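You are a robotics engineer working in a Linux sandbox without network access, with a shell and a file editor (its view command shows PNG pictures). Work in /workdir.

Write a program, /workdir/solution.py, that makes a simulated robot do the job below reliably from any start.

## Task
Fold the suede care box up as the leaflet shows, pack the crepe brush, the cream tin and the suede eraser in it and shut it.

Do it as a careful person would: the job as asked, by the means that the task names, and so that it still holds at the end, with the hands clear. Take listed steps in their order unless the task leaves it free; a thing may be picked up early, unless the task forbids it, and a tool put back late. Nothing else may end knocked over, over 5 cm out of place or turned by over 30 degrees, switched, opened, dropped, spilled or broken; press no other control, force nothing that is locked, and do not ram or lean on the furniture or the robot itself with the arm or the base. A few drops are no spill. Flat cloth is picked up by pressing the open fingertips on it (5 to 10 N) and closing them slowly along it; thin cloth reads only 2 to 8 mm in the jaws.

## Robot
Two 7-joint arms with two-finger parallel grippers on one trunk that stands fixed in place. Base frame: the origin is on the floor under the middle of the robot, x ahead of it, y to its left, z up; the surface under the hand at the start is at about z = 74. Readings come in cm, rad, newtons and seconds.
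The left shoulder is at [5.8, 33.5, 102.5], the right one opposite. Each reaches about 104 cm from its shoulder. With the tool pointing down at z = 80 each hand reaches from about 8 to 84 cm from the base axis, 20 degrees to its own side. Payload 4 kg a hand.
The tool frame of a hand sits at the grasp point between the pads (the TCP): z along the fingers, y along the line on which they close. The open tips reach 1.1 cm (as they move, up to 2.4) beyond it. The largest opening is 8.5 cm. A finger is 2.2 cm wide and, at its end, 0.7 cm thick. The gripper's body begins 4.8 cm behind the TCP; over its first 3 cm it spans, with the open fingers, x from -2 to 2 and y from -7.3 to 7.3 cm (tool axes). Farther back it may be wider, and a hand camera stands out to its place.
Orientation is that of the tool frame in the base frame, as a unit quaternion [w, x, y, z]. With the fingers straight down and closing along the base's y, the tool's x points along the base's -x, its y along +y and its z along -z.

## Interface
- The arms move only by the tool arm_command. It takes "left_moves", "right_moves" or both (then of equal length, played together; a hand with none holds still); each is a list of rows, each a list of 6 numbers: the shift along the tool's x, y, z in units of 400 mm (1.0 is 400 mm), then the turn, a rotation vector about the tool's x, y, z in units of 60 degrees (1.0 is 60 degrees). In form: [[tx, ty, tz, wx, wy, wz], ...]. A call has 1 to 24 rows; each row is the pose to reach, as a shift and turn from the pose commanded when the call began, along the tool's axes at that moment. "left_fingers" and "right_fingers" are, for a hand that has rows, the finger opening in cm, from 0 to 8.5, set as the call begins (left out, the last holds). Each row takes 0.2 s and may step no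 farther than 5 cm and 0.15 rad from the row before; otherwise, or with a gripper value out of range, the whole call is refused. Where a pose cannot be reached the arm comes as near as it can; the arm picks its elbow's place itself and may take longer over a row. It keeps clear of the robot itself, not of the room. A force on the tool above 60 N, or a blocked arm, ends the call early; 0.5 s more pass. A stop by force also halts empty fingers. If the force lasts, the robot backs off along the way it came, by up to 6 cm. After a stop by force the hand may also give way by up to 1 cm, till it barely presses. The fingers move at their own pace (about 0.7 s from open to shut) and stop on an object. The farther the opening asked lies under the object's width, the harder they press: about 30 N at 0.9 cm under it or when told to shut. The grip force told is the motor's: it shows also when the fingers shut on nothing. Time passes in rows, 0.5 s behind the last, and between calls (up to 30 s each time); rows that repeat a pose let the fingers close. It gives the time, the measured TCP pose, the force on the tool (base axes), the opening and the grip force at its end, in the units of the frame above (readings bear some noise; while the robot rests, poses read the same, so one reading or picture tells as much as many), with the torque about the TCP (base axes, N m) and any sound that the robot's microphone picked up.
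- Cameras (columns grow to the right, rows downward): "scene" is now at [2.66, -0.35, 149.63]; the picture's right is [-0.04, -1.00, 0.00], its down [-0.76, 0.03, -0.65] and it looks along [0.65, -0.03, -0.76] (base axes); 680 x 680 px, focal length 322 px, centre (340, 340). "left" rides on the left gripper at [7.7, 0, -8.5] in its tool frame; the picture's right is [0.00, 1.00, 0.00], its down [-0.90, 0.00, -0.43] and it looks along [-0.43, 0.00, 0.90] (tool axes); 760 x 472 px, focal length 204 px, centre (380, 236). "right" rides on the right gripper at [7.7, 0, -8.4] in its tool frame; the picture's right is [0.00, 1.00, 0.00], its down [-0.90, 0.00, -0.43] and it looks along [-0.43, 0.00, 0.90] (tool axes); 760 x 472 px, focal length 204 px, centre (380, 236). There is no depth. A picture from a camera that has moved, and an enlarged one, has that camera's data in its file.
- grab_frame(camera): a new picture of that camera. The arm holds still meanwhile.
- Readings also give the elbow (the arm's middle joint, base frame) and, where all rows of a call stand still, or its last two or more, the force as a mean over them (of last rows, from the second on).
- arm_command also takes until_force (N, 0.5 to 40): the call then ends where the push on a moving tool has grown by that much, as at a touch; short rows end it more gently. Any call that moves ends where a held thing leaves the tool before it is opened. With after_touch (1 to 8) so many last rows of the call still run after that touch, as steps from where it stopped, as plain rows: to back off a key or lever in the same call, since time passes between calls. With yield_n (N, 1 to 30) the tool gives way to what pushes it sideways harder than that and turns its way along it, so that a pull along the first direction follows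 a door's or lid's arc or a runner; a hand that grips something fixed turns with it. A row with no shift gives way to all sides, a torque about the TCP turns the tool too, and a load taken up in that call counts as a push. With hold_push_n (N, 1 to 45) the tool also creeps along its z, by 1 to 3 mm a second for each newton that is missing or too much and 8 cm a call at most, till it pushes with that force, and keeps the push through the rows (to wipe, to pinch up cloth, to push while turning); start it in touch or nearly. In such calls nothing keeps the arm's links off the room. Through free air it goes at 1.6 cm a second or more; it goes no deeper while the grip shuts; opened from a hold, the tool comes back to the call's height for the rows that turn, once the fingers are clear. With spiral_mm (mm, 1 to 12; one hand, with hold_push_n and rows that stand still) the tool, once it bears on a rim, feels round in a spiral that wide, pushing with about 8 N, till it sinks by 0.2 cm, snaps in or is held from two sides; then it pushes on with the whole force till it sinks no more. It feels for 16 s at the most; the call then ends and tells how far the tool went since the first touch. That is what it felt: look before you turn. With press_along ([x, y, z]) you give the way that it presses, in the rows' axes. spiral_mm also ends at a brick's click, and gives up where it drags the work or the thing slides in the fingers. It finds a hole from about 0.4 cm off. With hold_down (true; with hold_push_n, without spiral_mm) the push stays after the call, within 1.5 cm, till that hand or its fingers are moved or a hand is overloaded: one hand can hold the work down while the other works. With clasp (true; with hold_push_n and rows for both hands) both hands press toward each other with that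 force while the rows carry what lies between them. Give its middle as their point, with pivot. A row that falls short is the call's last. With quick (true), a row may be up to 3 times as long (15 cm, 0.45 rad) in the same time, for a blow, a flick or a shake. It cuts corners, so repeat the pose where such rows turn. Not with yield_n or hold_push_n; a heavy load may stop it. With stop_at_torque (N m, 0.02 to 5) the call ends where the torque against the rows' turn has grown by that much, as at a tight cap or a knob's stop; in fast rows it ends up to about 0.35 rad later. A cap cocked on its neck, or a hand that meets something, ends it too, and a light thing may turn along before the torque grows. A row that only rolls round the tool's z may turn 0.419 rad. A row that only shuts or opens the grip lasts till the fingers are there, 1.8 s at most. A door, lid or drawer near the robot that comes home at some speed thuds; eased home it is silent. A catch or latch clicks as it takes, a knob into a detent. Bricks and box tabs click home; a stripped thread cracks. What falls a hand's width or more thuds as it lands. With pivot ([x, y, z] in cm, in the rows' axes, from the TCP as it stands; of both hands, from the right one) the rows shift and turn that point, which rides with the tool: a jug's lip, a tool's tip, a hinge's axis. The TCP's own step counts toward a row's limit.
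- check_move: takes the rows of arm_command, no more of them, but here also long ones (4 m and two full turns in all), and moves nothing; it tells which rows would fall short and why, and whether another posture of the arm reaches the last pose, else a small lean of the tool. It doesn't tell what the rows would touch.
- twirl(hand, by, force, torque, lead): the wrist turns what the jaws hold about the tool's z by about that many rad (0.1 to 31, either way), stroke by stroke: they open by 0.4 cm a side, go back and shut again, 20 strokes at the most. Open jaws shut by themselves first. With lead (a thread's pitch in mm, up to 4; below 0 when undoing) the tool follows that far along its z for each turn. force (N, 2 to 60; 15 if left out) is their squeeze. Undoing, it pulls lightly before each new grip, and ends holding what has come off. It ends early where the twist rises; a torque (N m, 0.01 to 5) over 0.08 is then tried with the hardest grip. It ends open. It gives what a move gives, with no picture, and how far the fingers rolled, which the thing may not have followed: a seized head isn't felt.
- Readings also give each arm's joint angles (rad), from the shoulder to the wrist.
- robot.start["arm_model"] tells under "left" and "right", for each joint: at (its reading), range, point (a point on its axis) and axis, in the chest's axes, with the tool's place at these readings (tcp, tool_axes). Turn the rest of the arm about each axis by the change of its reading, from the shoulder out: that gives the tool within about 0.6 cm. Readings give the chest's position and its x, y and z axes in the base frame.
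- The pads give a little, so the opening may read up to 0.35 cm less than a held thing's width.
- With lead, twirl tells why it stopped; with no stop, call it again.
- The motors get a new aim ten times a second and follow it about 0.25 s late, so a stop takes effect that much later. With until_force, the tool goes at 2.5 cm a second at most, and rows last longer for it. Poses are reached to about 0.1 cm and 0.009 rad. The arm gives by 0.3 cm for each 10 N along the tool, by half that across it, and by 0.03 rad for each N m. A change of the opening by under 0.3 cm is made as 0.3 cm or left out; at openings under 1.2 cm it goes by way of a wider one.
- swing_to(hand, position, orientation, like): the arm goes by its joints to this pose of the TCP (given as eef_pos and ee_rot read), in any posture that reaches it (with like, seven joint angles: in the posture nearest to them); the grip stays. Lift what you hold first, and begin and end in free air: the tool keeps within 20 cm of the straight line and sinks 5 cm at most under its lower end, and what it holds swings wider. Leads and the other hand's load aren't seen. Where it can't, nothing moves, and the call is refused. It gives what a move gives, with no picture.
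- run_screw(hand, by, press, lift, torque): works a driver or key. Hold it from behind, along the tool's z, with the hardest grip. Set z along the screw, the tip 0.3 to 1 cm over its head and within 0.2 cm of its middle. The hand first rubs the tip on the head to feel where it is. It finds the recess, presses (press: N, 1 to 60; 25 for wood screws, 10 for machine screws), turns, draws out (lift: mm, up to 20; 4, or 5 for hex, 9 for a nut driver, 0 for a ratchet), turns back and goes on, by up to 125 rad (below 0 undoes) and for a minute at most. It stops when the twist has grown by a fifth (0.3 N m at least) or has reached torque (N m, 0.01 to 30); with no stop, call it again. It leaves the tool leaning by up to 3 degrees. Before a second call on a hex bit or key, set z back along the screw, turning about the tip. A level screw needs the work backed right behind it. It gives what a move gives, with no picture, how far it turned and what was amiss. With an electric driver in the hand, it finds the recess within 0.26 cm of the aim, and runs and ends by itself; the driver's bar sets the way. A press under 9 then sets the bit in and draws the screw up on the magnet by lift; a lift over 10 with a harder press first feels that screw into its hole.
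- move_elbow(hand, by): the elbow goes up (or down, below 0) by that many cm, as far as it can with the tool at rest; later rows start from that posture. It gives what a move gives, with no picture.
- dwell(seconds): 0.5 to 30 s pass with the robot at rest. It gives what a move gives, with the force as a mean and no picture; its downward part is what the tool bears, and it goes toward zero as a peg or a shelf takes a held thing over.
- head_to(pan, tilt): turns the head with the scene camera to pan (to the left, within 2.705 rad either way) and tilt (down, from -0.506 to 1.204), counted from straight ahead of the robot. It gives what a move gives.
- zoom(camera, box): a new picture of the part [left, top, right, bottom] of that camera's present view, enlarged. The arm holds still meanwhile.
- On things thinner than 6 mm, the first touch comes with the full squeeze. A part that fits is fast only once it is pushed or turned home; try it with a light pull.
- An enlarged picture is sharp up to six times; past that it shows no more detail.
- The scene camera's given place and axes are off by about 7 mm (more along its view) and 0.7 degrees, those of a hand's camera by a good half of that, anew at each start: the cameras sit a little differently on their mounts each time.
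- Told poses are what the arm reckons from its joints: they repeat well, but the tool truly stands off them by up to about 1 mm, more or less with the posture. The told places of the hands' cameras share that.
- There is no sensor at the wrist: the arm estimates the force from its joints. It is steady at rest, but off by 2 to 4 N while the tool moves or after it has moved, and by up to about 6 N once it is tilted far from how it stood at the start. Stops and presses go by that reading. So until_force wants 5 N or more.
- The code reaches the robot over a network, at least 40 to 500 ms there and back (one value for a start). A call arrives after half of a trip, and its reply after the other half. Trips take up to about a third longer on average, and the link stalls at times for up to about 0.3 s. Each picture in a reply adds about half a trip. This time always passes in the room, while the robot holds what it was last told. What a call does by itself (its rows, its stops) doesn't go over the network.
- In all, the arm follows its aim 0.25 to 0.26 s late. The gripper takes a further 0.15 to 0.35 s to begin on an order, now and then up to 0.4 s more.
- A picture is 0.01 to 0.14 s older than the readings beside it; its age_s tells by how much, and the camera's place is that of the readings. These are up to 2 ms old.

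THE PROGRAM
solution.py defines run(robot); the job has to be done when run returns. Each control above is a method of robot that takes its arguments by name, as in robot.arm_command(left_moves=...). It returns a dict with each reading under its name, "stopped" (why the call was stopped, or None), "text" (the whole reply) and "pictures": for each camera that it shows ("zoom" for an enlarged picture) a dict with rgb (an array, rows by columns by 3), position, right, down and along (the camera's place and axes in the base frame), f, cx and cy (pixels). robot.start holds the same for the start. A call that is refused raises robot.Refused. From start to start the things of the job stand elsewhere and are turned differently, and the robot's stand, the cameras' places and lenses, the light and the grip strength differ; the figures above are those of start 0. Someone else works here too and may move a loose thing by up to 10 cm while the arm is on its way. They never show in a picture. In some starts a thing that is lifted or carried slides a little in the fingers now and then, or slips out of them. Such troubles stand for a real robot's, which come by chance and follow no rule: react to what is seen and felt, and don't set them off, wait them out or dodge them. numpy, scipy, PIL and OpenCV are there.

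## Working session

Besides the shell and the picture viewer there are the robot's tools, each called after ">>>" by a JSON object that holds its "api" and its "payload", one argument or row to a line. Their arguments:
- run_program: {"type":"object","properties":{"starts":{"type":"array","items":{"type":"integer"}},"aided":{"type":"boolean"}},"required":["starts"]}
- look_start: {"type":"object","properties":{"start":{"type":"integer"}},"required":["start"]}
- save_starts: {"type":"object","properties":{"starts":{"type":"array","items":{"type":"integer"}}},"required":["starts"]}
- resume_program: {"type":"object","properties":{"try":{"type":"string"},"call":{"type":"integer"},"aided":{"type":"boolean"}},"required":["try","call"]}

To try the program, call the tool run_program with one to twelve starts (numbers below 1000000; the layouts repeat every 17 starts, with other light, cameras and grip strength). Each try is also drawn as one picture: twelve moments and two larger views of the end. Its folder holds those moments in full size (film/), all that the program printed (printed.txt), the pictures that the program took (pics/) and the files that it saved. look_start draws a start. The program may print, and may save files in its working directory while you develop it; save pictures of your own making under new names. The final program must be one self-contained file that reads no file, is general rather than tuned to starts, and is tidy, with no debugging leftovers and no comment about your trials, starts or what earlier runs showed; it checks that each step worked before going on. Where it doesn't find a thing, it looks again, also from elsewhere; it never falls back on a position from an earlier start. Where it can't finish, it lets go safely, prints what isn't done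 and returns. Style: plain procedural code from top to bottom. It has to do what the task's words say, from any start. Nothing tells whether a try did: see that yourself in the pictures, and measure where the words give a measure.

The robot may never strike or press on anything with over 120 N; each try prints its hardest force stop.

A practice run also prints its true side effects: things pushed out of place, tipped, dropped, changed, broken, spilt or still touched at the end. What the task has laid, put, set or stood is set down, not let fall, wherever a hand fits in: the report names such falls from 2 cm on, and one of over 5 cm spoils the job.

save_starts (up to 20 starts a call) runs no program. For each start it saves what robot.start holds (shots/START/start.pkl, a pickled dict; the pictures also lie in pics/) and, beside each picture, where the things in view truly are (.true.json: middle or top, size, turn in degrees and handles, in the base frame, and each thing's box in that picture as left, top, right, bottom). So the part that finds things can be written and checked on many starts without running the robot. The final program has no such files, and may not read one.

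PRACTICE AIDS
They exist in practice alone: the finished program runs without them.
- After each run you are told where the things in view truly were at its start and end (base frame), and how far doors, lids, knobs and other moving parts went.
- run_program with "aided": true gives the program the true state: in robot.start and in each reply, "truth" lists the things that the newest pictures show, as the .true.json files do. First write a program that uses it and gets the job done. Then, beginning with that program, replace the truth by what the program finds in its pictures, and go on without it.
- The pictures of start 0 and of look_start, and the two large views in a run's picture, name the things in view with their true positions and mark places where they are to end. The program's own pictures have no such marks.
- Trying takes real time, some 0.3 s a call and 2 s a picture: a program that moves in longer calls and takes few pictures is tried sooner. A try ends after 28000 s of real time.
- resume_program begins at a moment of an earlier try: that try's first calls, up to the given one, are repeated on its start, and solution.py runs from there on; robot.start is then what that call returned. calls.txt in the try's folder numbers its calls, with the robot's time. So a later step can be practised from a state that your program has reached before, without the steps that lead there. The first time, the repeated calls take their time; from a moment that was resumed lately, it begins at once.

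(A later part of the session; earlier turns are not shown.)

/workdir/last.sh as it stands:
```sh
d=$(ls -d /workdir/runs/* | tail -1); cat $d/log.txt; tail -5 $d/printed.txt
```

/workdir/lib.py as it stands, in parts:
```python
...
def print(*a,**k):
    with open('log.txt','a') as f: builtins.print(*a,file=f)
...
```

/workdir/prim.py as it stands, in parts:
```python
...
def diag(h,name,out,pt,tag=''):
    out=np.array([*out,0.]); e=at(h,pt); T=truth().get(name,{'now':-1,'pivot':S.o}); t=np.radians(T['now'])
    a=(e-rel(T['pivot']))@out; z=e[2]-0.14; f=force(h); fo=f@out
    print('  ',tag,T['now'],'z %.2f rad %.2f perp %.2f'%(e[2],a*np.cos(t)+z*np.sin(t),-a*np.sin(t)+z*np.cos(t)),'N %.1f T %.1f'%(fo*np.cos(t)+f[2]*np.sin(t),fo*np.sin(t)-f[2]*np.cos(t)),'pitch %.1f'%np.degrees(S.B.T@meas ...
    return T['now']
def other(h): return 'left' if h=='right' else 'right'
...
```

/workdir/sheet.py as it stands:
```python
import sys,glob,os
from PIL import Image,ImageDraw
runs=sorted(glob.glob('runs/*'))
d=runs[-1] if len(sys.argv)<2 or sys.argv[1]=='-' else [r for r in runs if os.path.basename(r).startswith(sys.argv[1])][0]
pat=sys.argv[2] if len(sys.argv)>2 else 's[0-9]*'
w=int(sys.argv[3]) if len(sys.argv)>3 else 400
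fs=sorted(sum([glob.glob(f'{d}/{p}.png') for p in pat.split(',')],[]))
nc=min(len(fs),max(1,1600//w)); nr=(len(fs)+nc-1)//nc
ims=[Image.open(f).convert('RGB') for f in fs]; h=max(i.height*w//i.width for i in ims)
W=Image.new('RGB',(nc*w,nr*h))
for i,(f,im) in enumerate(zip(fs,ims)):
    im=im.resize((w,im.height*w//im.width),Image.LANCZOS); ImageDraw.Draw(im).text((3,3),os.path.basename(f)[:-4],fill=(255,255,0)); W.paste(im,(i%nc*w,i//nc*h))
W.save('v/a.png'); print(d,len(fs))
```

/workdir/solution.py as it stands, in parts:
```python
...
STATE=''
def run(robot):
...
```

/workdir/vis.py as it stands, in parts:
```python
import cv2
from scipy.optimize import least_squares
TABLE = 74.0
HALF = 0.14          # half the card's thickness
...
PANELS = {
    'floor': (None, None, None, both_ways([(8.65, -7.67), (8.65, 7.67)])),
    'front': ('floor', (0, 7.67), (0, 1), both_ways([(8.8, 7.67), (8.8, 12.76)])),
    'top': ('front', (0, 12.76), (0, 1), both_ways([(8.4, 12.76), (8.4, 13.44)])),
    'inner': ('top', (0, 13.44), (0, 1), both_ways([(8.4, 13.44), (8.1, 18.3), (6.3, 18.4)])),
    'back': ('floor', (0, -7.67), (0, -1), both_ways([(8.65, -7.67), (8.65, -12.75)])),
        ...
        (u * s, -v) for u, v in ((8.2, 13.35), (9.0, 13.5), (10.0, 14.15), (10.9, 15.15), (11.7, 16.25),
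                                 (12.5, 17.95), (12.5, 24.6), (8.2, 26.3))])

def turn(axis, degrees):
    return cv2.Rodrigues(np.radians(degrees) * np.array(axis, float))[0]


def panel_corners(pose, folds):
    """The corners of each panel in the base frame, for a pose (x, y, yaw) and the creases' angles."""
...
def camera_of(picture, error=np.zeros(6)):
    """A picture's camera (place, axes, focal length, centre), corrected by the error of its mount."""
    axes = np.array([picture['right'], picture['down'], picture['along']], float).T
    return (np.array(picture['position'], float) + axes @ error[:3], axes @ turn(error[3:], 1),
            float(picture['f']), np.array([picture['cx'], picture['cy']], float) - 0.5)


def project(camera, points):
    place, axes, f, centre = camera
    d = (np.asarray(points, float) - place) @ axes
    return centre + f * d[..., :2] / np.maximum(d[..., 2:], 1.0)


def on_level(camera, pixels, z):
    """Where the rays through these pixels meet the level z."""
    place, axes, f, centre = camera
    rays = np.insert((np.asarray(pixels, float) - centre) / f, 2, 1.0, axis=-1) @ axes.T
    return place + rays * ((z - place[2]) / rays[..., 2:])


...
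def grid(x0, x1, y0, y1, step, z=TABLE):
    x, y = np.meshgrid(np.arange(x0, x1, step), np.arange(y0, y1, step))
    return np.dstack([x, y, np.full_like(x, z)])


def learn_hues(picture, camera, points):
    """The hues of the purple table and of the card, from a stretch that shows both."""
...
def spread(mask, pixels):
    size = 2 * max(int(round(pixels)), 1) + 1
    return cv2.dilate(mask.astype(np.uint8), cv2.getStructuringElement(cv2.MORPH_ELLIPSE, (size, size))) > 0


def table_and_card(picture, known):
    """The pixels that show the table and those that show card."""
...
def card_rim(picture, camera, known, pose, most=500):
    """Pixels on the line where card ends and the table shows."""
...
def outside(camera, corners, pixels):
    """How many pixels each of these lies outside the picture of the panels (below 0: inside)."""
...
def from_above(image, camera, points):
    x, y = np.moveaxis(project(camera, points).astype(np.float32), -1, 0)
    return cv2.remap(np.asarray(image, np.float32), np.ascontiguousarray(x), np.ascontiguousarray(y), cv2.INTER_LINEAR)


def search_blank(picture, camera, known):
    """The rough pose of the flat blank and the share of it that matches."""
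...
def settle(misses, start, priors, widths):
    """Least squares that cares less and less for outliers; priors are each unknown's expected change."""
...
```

View /workdir/v/a.png

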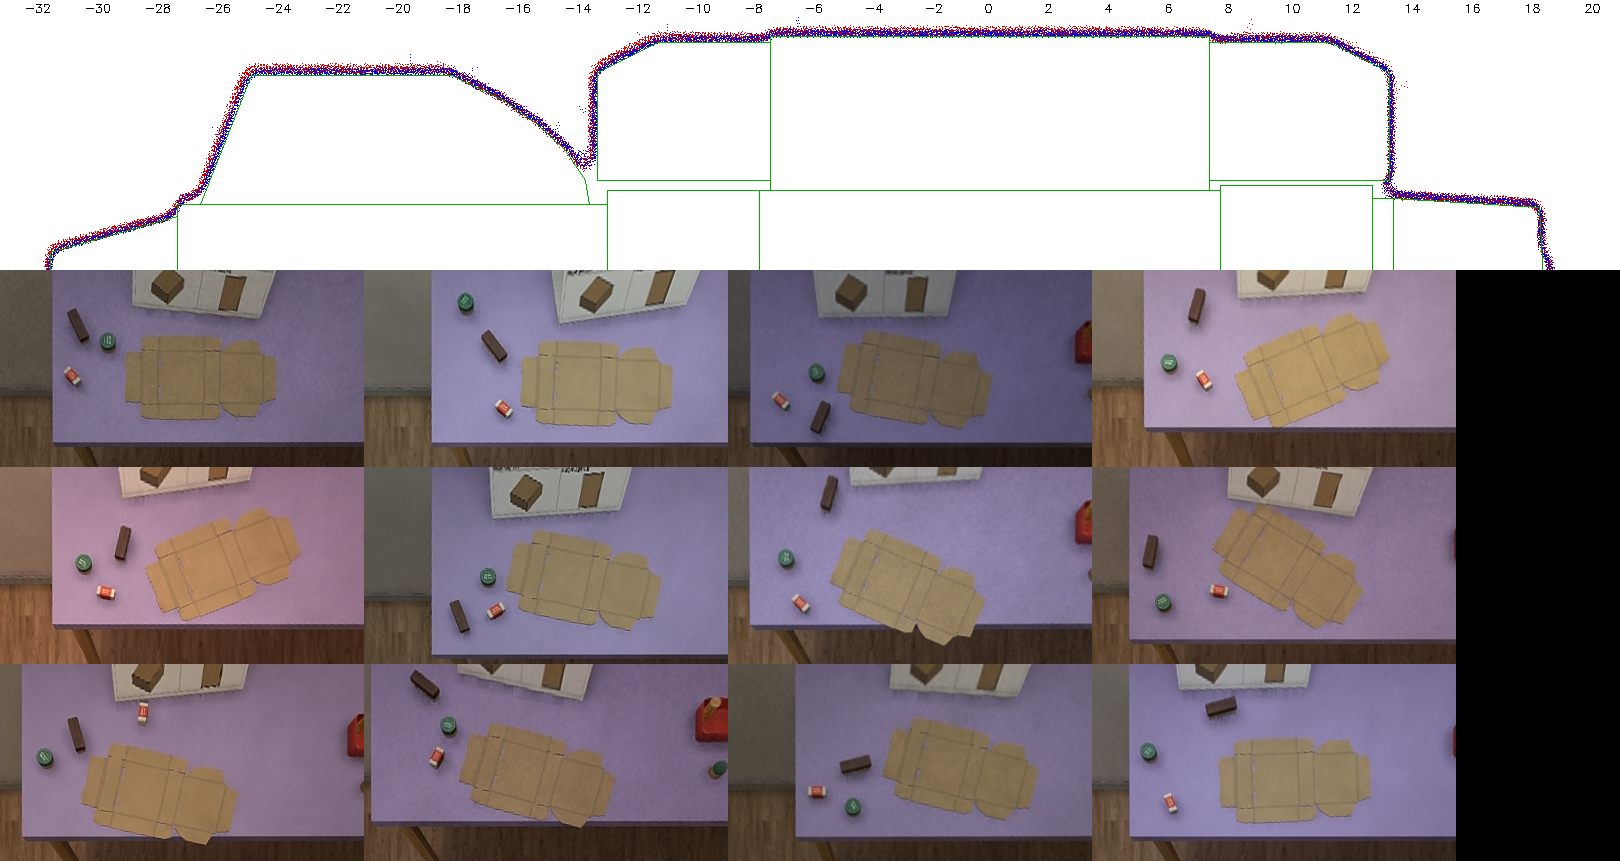

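```bash
cd /workdir && mkdir -p old && mv lib.py prim.py old/ && python3 - <<'E'
s=open('vis.py').read()
s=s.replace("import cv2\nfrom scipy.optimize import least_squares\n","""from types import SimpleNamespace

import cv2
import numpy as np
from scipy.optimize import least_squares
from scipy.spatial.transform import Rotation

""").replace("(8.1, 18.3), (6.3, 18.4)","(8.1, 18.3), (6.3, 18.45)").replace("(12.5, 17.95), (12.5, 24.6), (8.2, 26.3)","(12.55, 17.95), (12.55, 24.7), (8.2, 26.4)")
open('vis.py','w').write(s)
E
cat > arm.py <<'E'


# ---------------------------------------------------------------- moving the hands

TIP = 2.4            # from the TCP to the ends of the shut fingers
OTHER = {'left': 'right', 'right': 'left'}
OUTWARD = {'left': 90, 'right': -90}
ELBOW_OUT = [0.0, 0.5, -0.6, 1.5, 0.2, 1.2, -1.5]

now = SimpleNamespace()


class Unfinished(Exception):
    pass


def call(control, **arguments):
    reply = getattr(now.robot, control)(**arguments)
    now.reading.update(reply)
    return reply


def measured(hand):
    w, x, y, z = now.reading[hand + '_ee_rot']
    return np.array(now.reading[hand + '_eef_pos'], float), Rotation.from_quat([x, y, z, w]).as_matrix()


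def force(hand):
    return np.array(now.reading[hand + '_contact_force'], float)


def heading(degrees):
    return turn((0, 0, 1), degrees)[:, 0]


def leaning(R, lean, toward):
    return turn(heading(toward + 90), lean) @ R


def tool(camera_side, lean=0, toward=0):
    """Fingers down with the camera to that side, the hand then leant toward a heading."""
    return leaning(turn((0, 0, 1), camera_side) @ np.diag([1.0, -1.0, -1.0]), lean, toward)


def spot(u, v, z):
    """A point given across the box, along it and over the table."""
    return np.array([now.pose[0], now.pose[1], TABLE]) + turn((0, 0, 1), now.pose[2]) @ [u, v, z]


def tip_at(point, R, part=(0, 0, TIP)):
    """The pose that brings this part of the fingers to the point."""
    return point - R @ np.array(part, float), R


def shifted(hand, by):
    return now.aim[hand][0] + by, now.aim[hand][1]


def rows_for(hand, poses):
    p0, R0 = now.aim[hand]
    return [[*(R0.T @ (p - p0) / 40), *(Rotation.from_matrix(R0.T @ R).as_rotvec() * 3 / np.pi)] for p, R in poses]


def move_both(ways, step=3.0, fingers=None, **options):
    """Takes each hand through its poses, in step with the other. False if the robot ended it early."""
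    dense = {hand: [now.aim[hand]] for hand in ways}
    for goals in zip(*ways.values()):
        legs = [(d, *d[-1], p - d[-1][0], Rotation.from_matrix(R @ d[-1][1].T).as_rotvec())
                for d, (p, R) in zip(dense.values(), goals)]
        count = 1 + int(max(max(np.linalg.norm(leg[3]) / step, np.linalg.norm(leg[4]) / 0.14) for leg in legs))
        for d, p, R, shift, twist in legs:
            d += [(p + shift * k, turn(twist, np.degrees(k)) @ R) for k in np.arange(1, count + 1) / count]
    for first in range(1, max(map(len, dense.values())), 24):
        arguments = {hand + '_moves': rows_for(hand, d[first:first + 24]) for hand, d in dense.items()}
        if fingers is not None and first == 1:
            arguments.update({hand + '_fingers': float(fingers) for hand in ways})
        reply = call('arm_command', **arguments, **options)
        if reply['stopped'] or 'out of reach' in reply['text']:
            for hand in OTHER if 'now the measured' in reply['text'] else ways:
                now.aim[hand] = measured(hand)
            return False
        for hand, d in dense.items():
            now.aim[hand] = d[first:first + 24][-1]
    return True


def move(hand, *poses, **options):
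    return move_both({hand: poses}, **options)


def grip(hand, opening):
    move(hand, now.aim[hand], fingers=opening)
    return now.reading[hand + '_opening']


def at_height(pose, z):
    """The same pose with the fingertips at least z over the table."""
    return np.r_[pose[0][:2], max(pose[0][2], TABLE + z + TIP)], pose[1]


def hop(hand, pose, over=8.0, fingers=0.0):
    """Up, across and down to a pose."""
    if abs(now.reading[hand + '_opening'] - fingers) > 0.3:
        move(hand, at_height(now.aim[hand], over))
        return move(hand, at_height(pose, over), fingers=fingers) and move(hand, pose, step=2)
    return move(hand, at_height(now.aim[hand], over), at_height(now.aim[hand], over),
                at_height(pose, over), at_height(pose, over), pose)


def swing(hand, pose):
    x, y, z, w = Rotation.from_matrix(pose[1]).as_quat().tolist()
    call('swing_to', hand=hand, position=list(map(float, pose[0])), orientation=[w, x, y, z], like=ELBOW_OUT)
    now.aim[hand] = measured(hand)


def slanted(hand, lean=30):
    """The hand leant to its own side, where it leaves room for the other and for the view."""
    return tool(OUTWARD[hand], lean, OUTWARD[hand])


def stand_by(hand, over=8.0):
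    point = np.array([now.edge + 6, now.pose[1], TABLE + max(over, 12)]) + 20 * heading(OUTWARD[hand])
    hop(hand, tip_at(point, slanted(hand)), over)


def hold(hand, point, push=20.0, over=8.0):
    """Presses the card on the table with the fingertips, without pushing it sideways."""
    R = slanted(hand)
    hop(hand, tip_at(point + [0, 0, 1.2], R, (1.1, 0, TIP)), over)
    free = force(hand)
    move(hand, shifted(hand, [0, 0, -0.92 - push / 20]), step=0.5)
    for _ in range(4):
        felt = force(hand) - free
        if abs(felt[2] - push) < 3 and np.hypot(*felt[:2]) < 3:
            break
        move(hand, shifted(hand, [*(0.05 * felt[:2]), np.clip(0.06 * (felt[2] - push), -0.8, 0.8)]), step=0.5)


def let_up(hand):
    p, R = measured(hand)[0], now.aim[hand][1]
    if not move(hand, (p + [0, 0, 0.1], R), (p + [0, 0, 1], R), step=0.5):
        move(hand, (p + [0, 0, 1], R))
E
cat > see.py <<'E'


# ---------------------------------------------------------------- looking

def scene_view(points):
    """An enlarged picture from the head that takes in these points, and its camera."""
    pixels = project(camera_of(now.wide, now.scene_error), points)
    middle, half = (pixels.max(0) + pixels.min(0)) / 2, np.ptp(pixels, axis=0).max() / 2 + 10
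    size = now.wide['rgb'].shape[0]
    box = np.clip(np.r_[middle - half, middle + half], 0, size - 1).astype(int).tolist()
    picture = call('zoom', camera='scene', box=box)['pictures']['zoom']
    return picture, camera_of(picture, now.scene_error)


def box_view():
    return scene_view(np.vstack(list(panel_corners(now.pose, now.folds).values())))


def survey():
    """Finds the blank, and with it how the cameras really sit, and the table's edge."""
    for hand in OTHER:
        swing(hand, (np.array([34, 0, TABLE + 26]) + 52 * heading(OUTWARD[hand]), tool(OUTWARD[hand])))
    call('head_to', pan=-0.15, tilt=0.93)
    now.wide = call('grab_frame', camera='scene')['pictures']['scene']
    now.scene_error, now.folds = np.zeros(6), {}
    now.hues = learn_hues(now.wide, camera_of(now.wide), grid(50, 82, -55, 15, 0.5))
    match, now.pose = search_blank(now.wide, camera_of(now.wide), now.hues)
    close, camera = box_view()

    middle, views = spot(0, -6, 17), []
    for side, lean, toward in ((-90, 18, 125), (0, 25, 180), (90, 18, -125)):
        move('right', (middle + 7 * heading(toward), tool(side, lean, toward)), step=4.5)
        views.append(call('grab_frame', camera='right')['pictures']['right'])
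    known = learn_hues(views[1], camera_of(views[1]), grid(-15, 18, -30, 30, 0.5) + [*middle[:2], 0])
    rims = [card_rim(view, camera_of(view), known, now.pose) for view in views]

    def hand_misses(x):
        corners = panel_corners(x[:3], {})
        return np.concatenate([outside(camera_of(view, x[3:9]), corners, rim) / per_cm - x[9]
                               for view, (rim, per_cm) in zip(views, rims)])
    now.pose = settle(hand_misses, np.r_[now.pose, np.zeros(7)], [9] * 3 + [0.4] * 6 + [0.1], (1, 0.3, 0.1))[:3]

    rim, per_cm = card_rim(close, camera, now.hues, now.pose)
    corners = panel_corners(now.pose, {})
    now.scene_error = settle(lambda x: outside(camera_of(close, x[:6]), corners, rim) / per_cm - x[6],
                             np.zeros(7), [0.4] * 6 + [0.1], (1, 0.3, 0.1))[:6]

    plane = grid(20, 70, -45, 15, 0.2, TABLE - 3)
    shown = from_above(table_and_card(now.wide, now.hues)[0], camera_of(now.wide, now.scene_error), plane) > 0.5
    now.edge = float(np.median(plane[0, (~spread(~shown, 3)).argmax(1), 0])) - 0.7


def look(*loose):
    """Brings the box's pose up to date, and the angles of the creases named."""
    picture, camera = box_view()
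    rim, per_cm = card_rim(picture, camera, now.hues, now.pose)
    rim = rim[on_level(camera, rim, TABLE)[:, 0] > now.edge + 0.5]

    def misses(x):
        return outside(camera, panel_corners(x[:3], {**now.folds, **dict(zip(loose, x[3:]))}), rim) / per_cm
    x = settle(misses, np.r_[now.pose, [now.folds[name] for name in loose]], [2, 2, 4] + [5] * len(loose), (1, 0.3, 0.1))
    now.pose = x[:3]
    now.folds.update(zip(loose, x[3:]))
    seen(picture, camera, rim, misses(x))  # DEV
E
cat > job.py <<'E'


# ---------------------------------------------------------------- folding

def drag(goal):
    """Slides the flat blank under the right fingertips till its floor's middle is at the goal."""
    for _ in range(4):
        way = np.r_[goal - now.pose[:2], 0]
        if np.linalg.norm(way) < 1:
            return
        hold('right', spot(0, -3, 0), 10)
        move('right', shifted('right', way * (1 + 1.1 / np.linalg.norm(way))), step=1)
        let_up('right')
        now.pose[:2] = goal
        stand_by('right')
        look()


def slide(*poses):
    """Takes the box by its left side and slides it through these poses."""
    def grasp():
        return tip_at(spot(-8.8, -3, 1.5), tool(now.pose[2] + 90, 5, now.pose[2] + 180))
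    hop('right', grasp(), fingers=3.5)
    grip('right', 0)
    note('gripped')  # DEV
    way = []
    for pose in poses:
        for now.pose in np.linspace(now.pose, pose, 9)[1:]:
            way.append(grasp())
    move('right', *way, step=1.2)
    grip('right', 3.5)
    stand_by('right')


def behind(name, reach, place, angle, lean, camera_out=True, lap=1.6):
    """The pose with the fingers' narrow face behind a panel that stands at this angle."""
    _, crease, way, _ = PANELS[name]
    a, b = np.radians([angle, max(angle, 90 - lean)])
    out = reach * np.cos(a) + HALF * np.sin(a) - lap * np.cos(b)
    up = reach * np.sin(a) + HALF * (1 - np.cos(a)) - lap * np.sin(b)
    u, v = np.array(crease) + out * np.array(way) + place * np.abs(way[::-1])
    outward = now.pose[2] + np.degrees(np.arctan2(way[1], way[0]))
    R = tool(outward if camera_out else outward + 180, lean, outward)
    return tip_at(spot(u, v, up), R, (-1.1 if camera_out else 1.1, 0, TIP))


def fold_up(hand, name, reach, start, end, camera_out=True, wait=30):
    """Gets under a panel where it overhangs the table, folds it well past upright and lets the crease set."""
    def pose(angle, extra=0):
        return behind(name, reach + extra, np.interp(angle, [30, 90], [start, end]), angle,
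                      np.interp(angle, [40, 140], [40, 15]), camera_out)
    hop(hand, pose(-4, 3))
    free = force(hand)
    move(hand, *[pose(angle) for angle in np.linspace(-7, 146, 18)], step=0.9)
    note(f'folded {(force(hand) - free).round(1)}')  # DEV
    call('dwell', seconds=wait)
    move(hand, *[pose(angle) for angle in (125, 105, 85, 60)], step=1.5)
    now.folds[name] = 80.0


def turn_ear(hand, end):
    """Pushes the front (1) or back (-1) ear on this hand's side in, well past square."""
    s = 1 if hand == 'right' else -1
    R = tool(OUTWARD[hand], 20, 1.3 * OUTWARD[hand])
    finger = np.array([(x, y * w, z) for x in (-1.1, 1.1) for y in (-1, 1) for w, z in ((0.5, 0), (1.4, -1.8))]) @ R.T

    def pose(angle):
        sin, cos = np.sin(np.radians(angle)), np.cos(np.radians(angle))
        point = spot(s * (9.0 - 4.3 * sin), end * (7.32 + 4.3 * cos), 3.4)
        normal = spot(s * cos, end * sin, 0) - spot(0, 0, 0)
        return tip_at(point + normal * (HALF - (finger @ normal).min()), R)
    hop(hand, pose(-20))
    move(hand, *[pose(angle) for angle in np.linspace(-10, 138, 14)], step=1.5)
    note('ear')  # DEV
    call('dwell', seconds=10)
    move(hand, *[pose(angle) for angle in (115, 90, 65)], step=1.5)
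    now.folds[hand + (' front ear' if end > 0 else ' back ear')] = 75.0


def first_side(y):
    drag(np.array([now.edge - 3.5 + 13.77 * np.cos(np.radians(now.pose[2])), y]))
    hold('left', spot(2, 1, 0))
    fold_up('right', 'left side', 5.12, -2, -4, camera_out=False)
    stand_by('right')
    let_up('left')
    stand_by('left')
    look('left side')


def second_side(y):
    slide([now.edge + 10, y, -50], [now.edge + 8.5, y, -110])
    look('left side')
    hold('left', spot(-1, -3, 0))
    fold_up('right', 'right side', 5.12, -7, -4)
    stand_by('right')
    look('left side', 'right side')


def ears():
    for hand in ('right', 'left'):
        if hand == 'left':
            hold('right', spot(1, -2, 0), 15)
        for end in (-1, 1):
            turn_ear(hand, end)
        stand_by(hand)
        let_up(OTHER[hand])
        stand_by(OTHER[hand])
    look('left side', 'right side')
E
cat > dev.py <<'E'


import pickle, json, builtins
from PIL import Image
np.set_printoptions(suppress=True,precision=2,linewidth=200)
SHORT={'right side':'SL','left side':'SR','right front ear':'FEL','left front ear':'FER','right back ear':'BEL','left back ear':'BER','front wall':'FW','wall top':'WT','inner wall':'IW','back wall':'BW','lid':'Lid','lid flap':'Flap','right lid wing':'WL','left lid wing':'WR'}
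class Abort(Exception): pass
def log(*a):
    with open('log.txt','a') as f: builtins.print(*a,file=f)
def truth(): return {t['name'].replace('suede care box ',''):t for t in now.reading.get('truth',[])}
def rel(p): return (np.array(p)-spot(0,0,0))@turn((0,0,1),now.pose[2])
def note(tag='',hands=()):
    T=truth(); s=f"[{now.n}] {tag}: "+' '.join(f"{v}={T[k]['now']:.0f}" for k,v in SHORT.items() if k in T and abs(T[k]['now'])>0.9)
    if 'suede care box' in T:
        b=T['suede care box']; s+=f" | err {rel(b['centre'])[:2].round(1)} {(b['yaw']-now.pose[2])%360-180:.1f}"+(f" tilt {b['tilt']}" if b['tilt'] else '')
    for h in ([hands] if isinstance(hands,str) else hands):
        p,R=measured(h); s+=f" | {h[0]} {rel(p+R[:,2]*TIP).round(1)} F{(force(h)@turn((0,0,1),now.pose[2])).round(0)} o{now.reading[h+'_opening']:.2f}"
    log(s)
def save(p,name):
    Image.fromarray(np.asarray(p['rgb']).astype(np.uint8)).save(name+'.png')
    json.dump({k:(np.asarray(v).tolist()) for k,v in p.items() if k!='rgb'},open(name+'.json','w'))
def snap(name='',c=None,half=14):
    p,_=box_view() if c is None else scene_view(np.array([spot(*c)+[0,half,0],spot(*c)-[0,half,0]])); save(p,'s%03d_'%now.n+name)
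def hsnap(h): save(call('grab_frame',camera=h)['pictures'][h],'s%03d_'%now.n+h)
def seen(picture,camera,rim,m):
    save(picture,'raw%03d'%now.n); im=np.ascontiguousarray(picture['rgb']).astype(np.uint8)
    for pts in panel_corners(now.pose,now.folds).values(): cv2.polylines(im,[cv2.convexHull((project(camera,pts)*8).astype(np.int32))],True,(0,255,255),1,cv2.LINE_AA,3)
    for q,e in zip(rim,m):
        if abs(e)>.2: cv2.circle(im,tuple(map(int,q)),1,(255,0,0),-1)
    Image.fromarray(im).save('s%03d_look.png'%now.n)
    note(f"look {now.pose} {(abs(m)<.2).sum()}/{len(m)} "+' '.join(f"{''.join(w[0] for w in k.split()) if ' ' in k else k}={v:.0f}" for k,v in now.folds.items() if v!=round(v)))
def dump():
    d={k:v for k,v in vars(now).items() if k not in('robot','reading','wide')}
    d['reading']={k:v for k,v in now.reading.items() if k not in('pictures','text','arm_model')}
    if hasattr(now,'wide'): d['wide']={**now.wide,'rgb':np.zeros((680,0))}
    with open('state.txt','a') as f: f.write(f'{now.n} '+pickle.dumps(d).hex()+'\n')
plain_call=call
def call(control,**kw):
    dump(); now.n+=1; r=plain_call(control,**kw)
    for l in r['text'].split('\n'):
        if l and not l.startswith(('stops so','clock','left_','right_','chest','head pan','left joints allow','right joints allow')) and control not in('zoom','grab_frame'): log(f'   <{now.n}>',l[:200])
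    if ABORT and (r.get('stopped') and ('blocked' in r['text'] or 'passed its limit' in r['text']) or 'out of reach' in r['text']): raise Abort
    return r
def dev(robot):
    now.robot=robot; now.reading=dict(robot.start); now.n=0; now.aim={h:measured(h) for h in OTHER}
    if STATE: vars(now).update(pickle.loads(bytes.fromhex(STATE)))
E
cat > mk.py <<'E'
"mk.py [RUN CALL] < body"
import sys,glob,textwrap,os
st=''
if len(sys.argv)>2:
    d=glob.glob(f'runs/{sys.argv[1]}*')[0]
    st=[l.split()[1] for l in open(d+'/state.txt') if l.split()[0]==sys.argv[2]][-1]
body=textwrap.indent(sys.stdin.read(),'        ')
src=''.join(open(f+'.py').read() for f in('vis','arm','see','job','dev'))
open('solution.py','w').write(src+f"\nSTATE='{st}'\nABORT={os.environ.get('ABORT',1)}\ndef run(robot):\n    dev(robot)\n    try:\n{body}\n    except Abort: snap('abort',(0,-5,8),30); note('abort',OTHER)\n    dump()\n")
compile(open('solution.py').read(),'s','exec')
E
python3 mk.py <<'E'
survey(); note(f'survey {now.edge:.2f} {now.scene_error}')
stand_by('right',15); stand_by('left',15)
first_side(-19)
second_side(-19)
ears()
E
```

```text
(no output)
```

>>> {"api": "run_program", "payload": {
  "starts": [2],
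  "aided": true
}}

```text
start 2: the program ran to its end; ended at 36 s after 14 calls; force stops 0; side effects: none; picture: runs/026_start2/film.png
truly, at the start (base frame, cm): suede care box middle [63.0, -13.6, 74.1], turned -178.0 degrees; crepe brush middle [66.3, 24.7, 75.3], turned -1.0 degrees; suede care box inside top [63.0, -13.8, 74.3], turned -178.0 degrees; cream tin middle [63.1, 11.5, 75.1], turned 102.0 degrees; suede eraser middle [53.3, 9.9, 74.9], turned 9.0 degrees; suede care box right back ear middle [52.1, -24.1, 74.1], turned to 0.0 degrees (shut 90.0, open 0.0); suede care box right side middle [51.8, -14.0, 74.1], turned to -0.0 degrees (shut 90.0, open 0.0); suede care box right lid wing middle [53.4, -34.2, 74.1], turned to 0.0 degrees (shut 90.0, open 0.0); suede care box back wall middle [63.3, -23.9, 74.1], turned to -0.0 degrees (shut 90.0, open 0.0); suede care box right front ear middle [51.5, -3.7, 74.1], turned to -0.0 degrees (shut 90.0, open 0.0); suede care box lid middle [63.6, -33.6, 74.1], turned to 0.0 degrees (shut 90.0, open 0.0); suede care box front wall middle [62.7, -3.4, 74.1], turned to -0.0 degrees (shut 90.0, open 0.0); suede care box wall top middle [62.6, -0.5, 74.1], turned to -0.0 degrees (shut 90.0, open 0.0); suede care box left back ear middle [74.5, -23.5, 74.1], turned to 0.0 degrees (shut 90.0, open 0.0); suede care box lid flap middle [63.8, -42.8, 74.1], turned to 0.0 degrees (shut 90.0, open 0.0); suede care box left side middle [74.2, -13.3, 74.1], turned to -0.0 degrees (shut 90.0, open 0.0)
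truly, at the end (base frame, cm): suede care box middle [63.0, -13.6, 74.1], turned -178.0 degrees; crepe brush middle [66.3, 24.7, 75.3], turned -1.0 degrees; suede care box inside top [63.0, -13.8, 74.3], turned -178.0 degrees; cream tin middle [63.1, 11.5, 75.1], turned 102.0 degrees; suede eraser middle [53.3, 9.9, 74.9], turned 9.0 degrees; suede care box right lid wing middle [53.4, -34.2, 74.1], turned to 0.0 degrees (shut 90.0, open 0.0); suede care box right back ear middle [52.1, -24.1, 74.1], turned to 0.0 degrees (shut 90.0, open 0.0); suede care box lid middle [63.6, -33.6, 74.1], turned to 0.0 degrees (shut 90.0, open 0.0); suede care box back wall middle [63.3, -23.9, 74.1], turned to -0.0 degrees (shut 90.0, open 0.0); suede care box lid flap middle [63.8, -42.8, 74.1], turned to 0.0 degrees (shut 90.0, open 0.0); suede care box right side middle [51.8, -14.0, 74.1], turned to -0.0 degrees (shut 90.0, open 0.0); suede care box left lid wing middle [73.7, -33.6, 74.1], turned to 0.0 degrees (shut 90.0, open 0.0); suede care box left back ear middle [74.5, -23.5, 74.1], turned to 0.0 degrees (shut 90.0, open 0.0); suede care box right front ear middle [51.5, -3.7, 74.1], turned to -0.0 degrees (shut 90.0, open 0.0); suede care box left side middle [74.2, -13.3, 74.1], turned to -0.0 degrees (shut 90.0, open 0.0); suede care box front wall middle [62.7, -3.4, 74.1], turned to -0.0 degrees (shut 90.0, open 0.0)
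truly, parts that move: suede care box right back ear turns from 90 (shut) to 0 (open) degrees: 0 at the start, 0 to 0 on the way, 0 at the end; suede care box right side turns from 90 (shut) to 0 (open) degrees: -0 at the start, -0 to -0 on the way, -0 at the end; suede care box right lid wing turns from 90 (shut) to 0 (open) degrees: 0 at the start, 0 to 0 on the way, 0 at the end; suede care box back wall turns from 90 (shut) to 0 (open) degrees: -0 at the start, -0 to -0 on the way, -0 at the end; suede care box right front ear turns from 90 (shut) to 0 (open) degrees: -0 at the start, -0 to -0 on the way, -0 at the end; suede care box lid turns from 90 (shut) to 0 (open) degrees: 0 at the start, 0 to 0 on the way, 0 at the end; suede care box front wall turns from 90 (shut) to 0 (open) degrees: -0 at the start, -0 to -0 on the way, -0 at the end; suede care box wall top turns from 90 (shut) to 0 (open) degrees: -0 at the start, -0 to -0 on the way, -0 at the end
```

```bash
cd /workdir && sh last.sh | cut -c1-220; python3 sheet.py - 's[0-9]*' 500
```

```text
[11] survey 43.30 [ 0.18  0.57 -0.4   0.12  0.21 -0.54]:  | err [0.1 0.1] -0.0
   <13> right hand out of reach, approached as far as the arm can: row 19 (row 19: joint 6, 7 at its end (1 is at the shoulder); short by 0.4 cm and 0.087 rad)
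[14] abort:  | err [0.1 0.1] -0.0 | l [-26.5  66.7  23.6] F[ 2. -2. -0.] o8.53 | r [-12.1 -17.4  15.3] F[ 1. -1.  1.] o0.00
runs/026_start2 1
```

```bash
cd /workdir && ls && cat mk.py && cat vis.py
```

```text
arm.py
dev.py
job.py
last.sh
mk.py
old
ortho.py
pics
runs
see.py
sheet.py
shots
solution.py
start0
t1.py
t2.py
v
vis.py
"mk.py [RUN CALL] < body"
import sys,glob,textwrap,os
st=''
if len(sys.argv)>2:
    d=glob.glob(f'runs/{sys.argv[1]}*')[0]
    st=[l.split()[1] for l in open(d+'/state.txt') if l.split()[0]==sys.argv[2]][-1]
body=textwrap.indent(sys.stdin.read(),'        ')
src=''.join(open(f+'.py').read() for f in('vis','arm','see','job','dev'))
open('solution.py','w').write(src+f"\nSTATE='{st}'\nABORT={os.environ.get('ABORT',1)}\ndef run(robot):\n    dev(robot)\n    try:\n{body}\n    except Abort: snap('abort',(0,-5,8),30); note('abort',OTHER)\n    dump()\n")
compile(open('solution.py').read(),'s','exec')
from types import SimpleNamespace

import cv2
import numpy as np
from scipy.optimize import least_squares
from scipy.spatial.transform import Rotation

TABLE = 74.0
HALF = 0.14          # half the card's thickness


def both_ways(half):
    """An outline from its one half, mirrored across the box's long axis."""
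    return half + [(-u, v) for u, v in half[::-1]]


# Each panel: the panel it hangs on, a point of that crease, the way it points
# from there and its outline, all as the blank lies flat.
PANELS = {
    'floor': (None, None, None, both_ways([(8.65, -7.67), (8.65, 7.67)])),
    'front': ('floor', (0, 7.67), (0, 1), both_ways([(8.8, 7.67), (8.8, 12.76)])),
    'top': ('front', (0, 12.76), (0, 1), both_ways([(8.4, 12.76), (8.4, 13.44)])),
    'inner': ('top', (0, 13.44), (0, 1), both_ways([(8.4, 13.44), (8.1, 18.3), (6.3, 18.45)])),
    'back': ('floor', (0, -7.67), (0, -1), both_ways([(8.65, -7.67), (8.65, -12.75)])),
    'lid': ('back', (0, -12.75), (0, -1), both_ways([(8.2, -12.75), (8.2, -27.07)])),
    'flap': ('lid', (0, -27.07), (0, -1), both_ways([(7.8, -27.07), (6.6, -31.33)])),
}
for side, s in (('left', -1), ('right', 1)):
    PANELS[side + ' side'] = ('floor', (8.65 * s, 0), (s, 0), [
        (u * s, v) for u in (8.65, 13.77) for v in (-7.32, 7.32)])
    PANELS[side + ' front ear'] = (side + ' side', (0, 7.32), (0, 1), [
        (u * s, v) for u, v in ((8.98, 7.32), (13.6, 7.32), (13.6, 11.3), (12.6, 13.3), (8.98, 13.3))])
    PANELS[side + ' back ear'] = (side + ' side', (0, -7.32), (0, -1), [
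        (u * s, -v) for u, v in ((8.98, 7.32), (13.6, 7.32), (13.6, 11.1), (12.6, 13.1), (8.98, 13.1))])
    PANELS[side + ' wing'] = ('lid', (8.2 * s, 0), (s, 0), [
        (u * s, -v) for u, v in ((8.2, 13.35), (9.0, 13.5), (10.0, 14.15), (10.9, 15.15), (11.7, 16.25),
                                 (12.55, 17.95), (12.55, 24.7), (8.2, 26.4))])


def turn(axis, degrees):
    return cv2.Rodrigues(np.radians(degrees) * np.array(axis, float))[0]


def panel_corners(pose, folds):
    """The corners of each panel in the base frame, for a pose (x, y, yaw) and the creases' angles."""
    frames, corners = {}, {}
    for name, (parent, crease, way, outline) in PANELS.items():
        if parent is None:
            R, t = turn((0, 0, 1), pose[2]), np.array([pose[0], pose[1], TABLE + HALF])
        else:
            R0, t0 = frames[parent]
            R = R0 @ turn((way[1], -way[0], 0), folds.get(name, 0.0))
            t = t0 + (R0 - R) @ [*crease, 0]
        frames[name] = R, t
        corners[name] = np.array([(u, v, z) for u, v in outline for z in (-HALF, HALF)]) @ R.T + t
    return corners


def camera_of(picture, error=np.zeros(6)):
    """A picture's camera (place, axes, focal length, centre), corrected by the error of its mount."""
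    axes = np.array([picture['right'], picture['down'], picture['along']], float).T
    return (np.array(picture['position'], float) + axes @ error[:3], axes @ turn(error[3:], 1),
            float(picture['f']), np.array([picture['cx'], picture['cy']], float) - 0.5)


def project(camera, points):
    place, axes, f, centre = camera
    d = (np.asarray(points, float) - place) @ axes
    return centre + f * d[..., :2] / np.maximum(d[..., 2:], 1.0)


def on_level(camera, pixels, z):
    """Where the rays through these pixels meet the level z."""
    place, axes, f, centre = camera
    rays = np.insert((np.asarray(pixels, float) - centre) / f, 2, 1.0, axis=-1) @ axes.T
    return place + rays * ((z - place[2]) / rays[..., 2:])


def hues(picture):
    """Red and blue against green, as logarithms: light and shade leave these nearly alone."""
    log = np.log(cv2.GaussianBlur(np.asarray(picture['rgb'], np.float32), (0, 0), 0.8) + 4)
    return np.dstack([log[..., 0] - log[..., 1], log[..., 2] - log[..., 1]])


def hue_at(picture, camera, points):
    """The usual hue at those of the points that the picture shows."""
    hue = hues(picture)
    x, y = project(camera, points).round().astype(int).reshape(-1, 2).T
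    shown = (x >= 0) & (y >= 0) & (x < hue.shape[1]) & (y < hue.shape[0])
    return hue[y[shown], x[shown]]


def grid(x0, x1, y0, y1, step, z=TABLE):
    x, y = np.meshgrid(np.arange(x0, x1, step), np.arange(y0, y1, step))
    return np.dstack([x, y, np.full_like(x, z)])


def learn_hues(picture, camera, points):
    """The hues of the purple table and of the card, from a stretch that shows both."""
    hue = hue_at(picture, camera, points)
    blue = hue[:, 1]
    table = np.median(hue[blue > np.percentile(blue, 90) - 0.15], axis=0)
    brown = hue[(blue < table[1] - 0.45) & (np.abs(hue[:, 0] - table[0]) < 0.2)]
    return table, np.median(brown, axis=0) if len(brown) else table + [0.05, -0.7]


def spread(mask, pixels):
    size = 2 * max(int(round(pixels)), 1) + 1
    return cv2.dilate(mask.astype(np.uint8), cv2.getStructuringElement(cv2.MORPH_ELLIPSE, (size, size))) > 0


def table_and_card(picture, known):
    """The pixels that show the table and those that show card."""
    hue = hues(picture)
    table, card = known
    gap = table[1] - card[1]
    is_table = (hue[..., 1] > table[1] - 0.25 * gap) & (np.abs(hue[..., 0] - table[0]) < 0.12)
    is_card = (hue[..., 1] < card[1] + 0.25 * gap) & (np.abs(hue[..., 0] - card[0]) < 0.1)
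    return [cv2.medianBlur(m.astype(np.uint8), 5) > 0 for m in (is_table, is_card)]


def card_rim(picture, camera, known, pose, most=500):
    """Pixels on the line where card ends and the table shows."""
    is_table, is_card = table_and_card(picture, known)
    per_cm = camera[2] / np.linalg.norm(camera[0] - [pose[0], pose[1], TABLE])
    is_table = spread(~spread(~is_table, 0.25 * per_cm), 0.25 * per_cm)
    rim = spread(is_table, 1) & spread(~is_table, 1) & spread(is_card, 0.3 * per_cm + 3)
    y, x = np.nonzero(rim)
    return np.column_stack([x, y])[::len(x) // most + 1].astype(float), per_cm


def outside(camera, corners, pixels):
    """How many pixels each of these lies outside the picture of the panels (below 0: inside)."""
    best = np.full(len(pixels), 1e3)
    for points in corners.values():
        hull = cv2.convexHull(project(camera, points).astype(np.float32), returnPoints=False)[:, 0]
        a = project(camera, points[hull])
        along = np.roll(a, -1, axis=0) - a
        normal = np.column_stack([along[:, 1], -along[:, 0]]) / (np.hypot(*along.T)[:, None] + 1e-9)
        best = np.minimum(best, (pixels @ normal.T - (a * normal).sum(1)).max(1))
    return best


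def from_above(image, camera, points):
    x, y = np.moveaxis(project(camera, points).astype(np.float32), -1, 0)
    return cv2.remap(np.asarray(image, np.float32), np.ascontiguousarray(x), np.ascontiguousarray(y), cv2.INTER_LINEAR)


def search_blank(picture, camera, known):
    """The rough pose of the flat blank and the share of it that matches."""
    is_table, is_card = table_and_card(picture, known)
    plane = grid(0, 130, -90, 70, 1.0)
    table, card = from_above(is_table, camera, plane), from_above(is_card, camera, plane)
    top = cv2.convexHull(np.argwhere(~spread(table < 0.5, 2))[:, ::-1].astype(np.int32))
    votes = card * cv2.fillConvexPoly(np.zeros_like(card), top, 1.0) - table
    best = (0.0, None)
    for yaw in range(-180, 180, 3):
        shape = np.zeros((71, 71), np.uint8)
        for points in panel_corners((35, 35, yaw), {}).values():
            cv2.fillConvexPoly(shape, cv2.convexHull(points[:, :2].round().astype(np.int32)), 1)
        score = cv2.matchTemplate(votes, 2.0 * shape.astype(np.float32) - spread(shape, 2), cv2.TM_CCORR) / shape.sum()
        _, value, _, (x, y) = cv2.minMaxLoc(score)
        if value > best[0]:
            best = value, np.array([x + 35.0, y - 55.0, yaw])
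    return best


def settle(misses, start, priors, widths):
    """Least squares that cares less and less for outliers; priors are each unknown's expected change."""
    x = start = np.array(start, float)
    for width in widths:
        def residuals(x):
            m = misses(x) / width
            return np.r_[np.sign(m) * np.sqrt(np.log1p(m * m)), (x - start) / priors]
        x = least_squares(residuals, x, diff_step=None, x_scale=1.0, max_nfev=15).x
    return x
```

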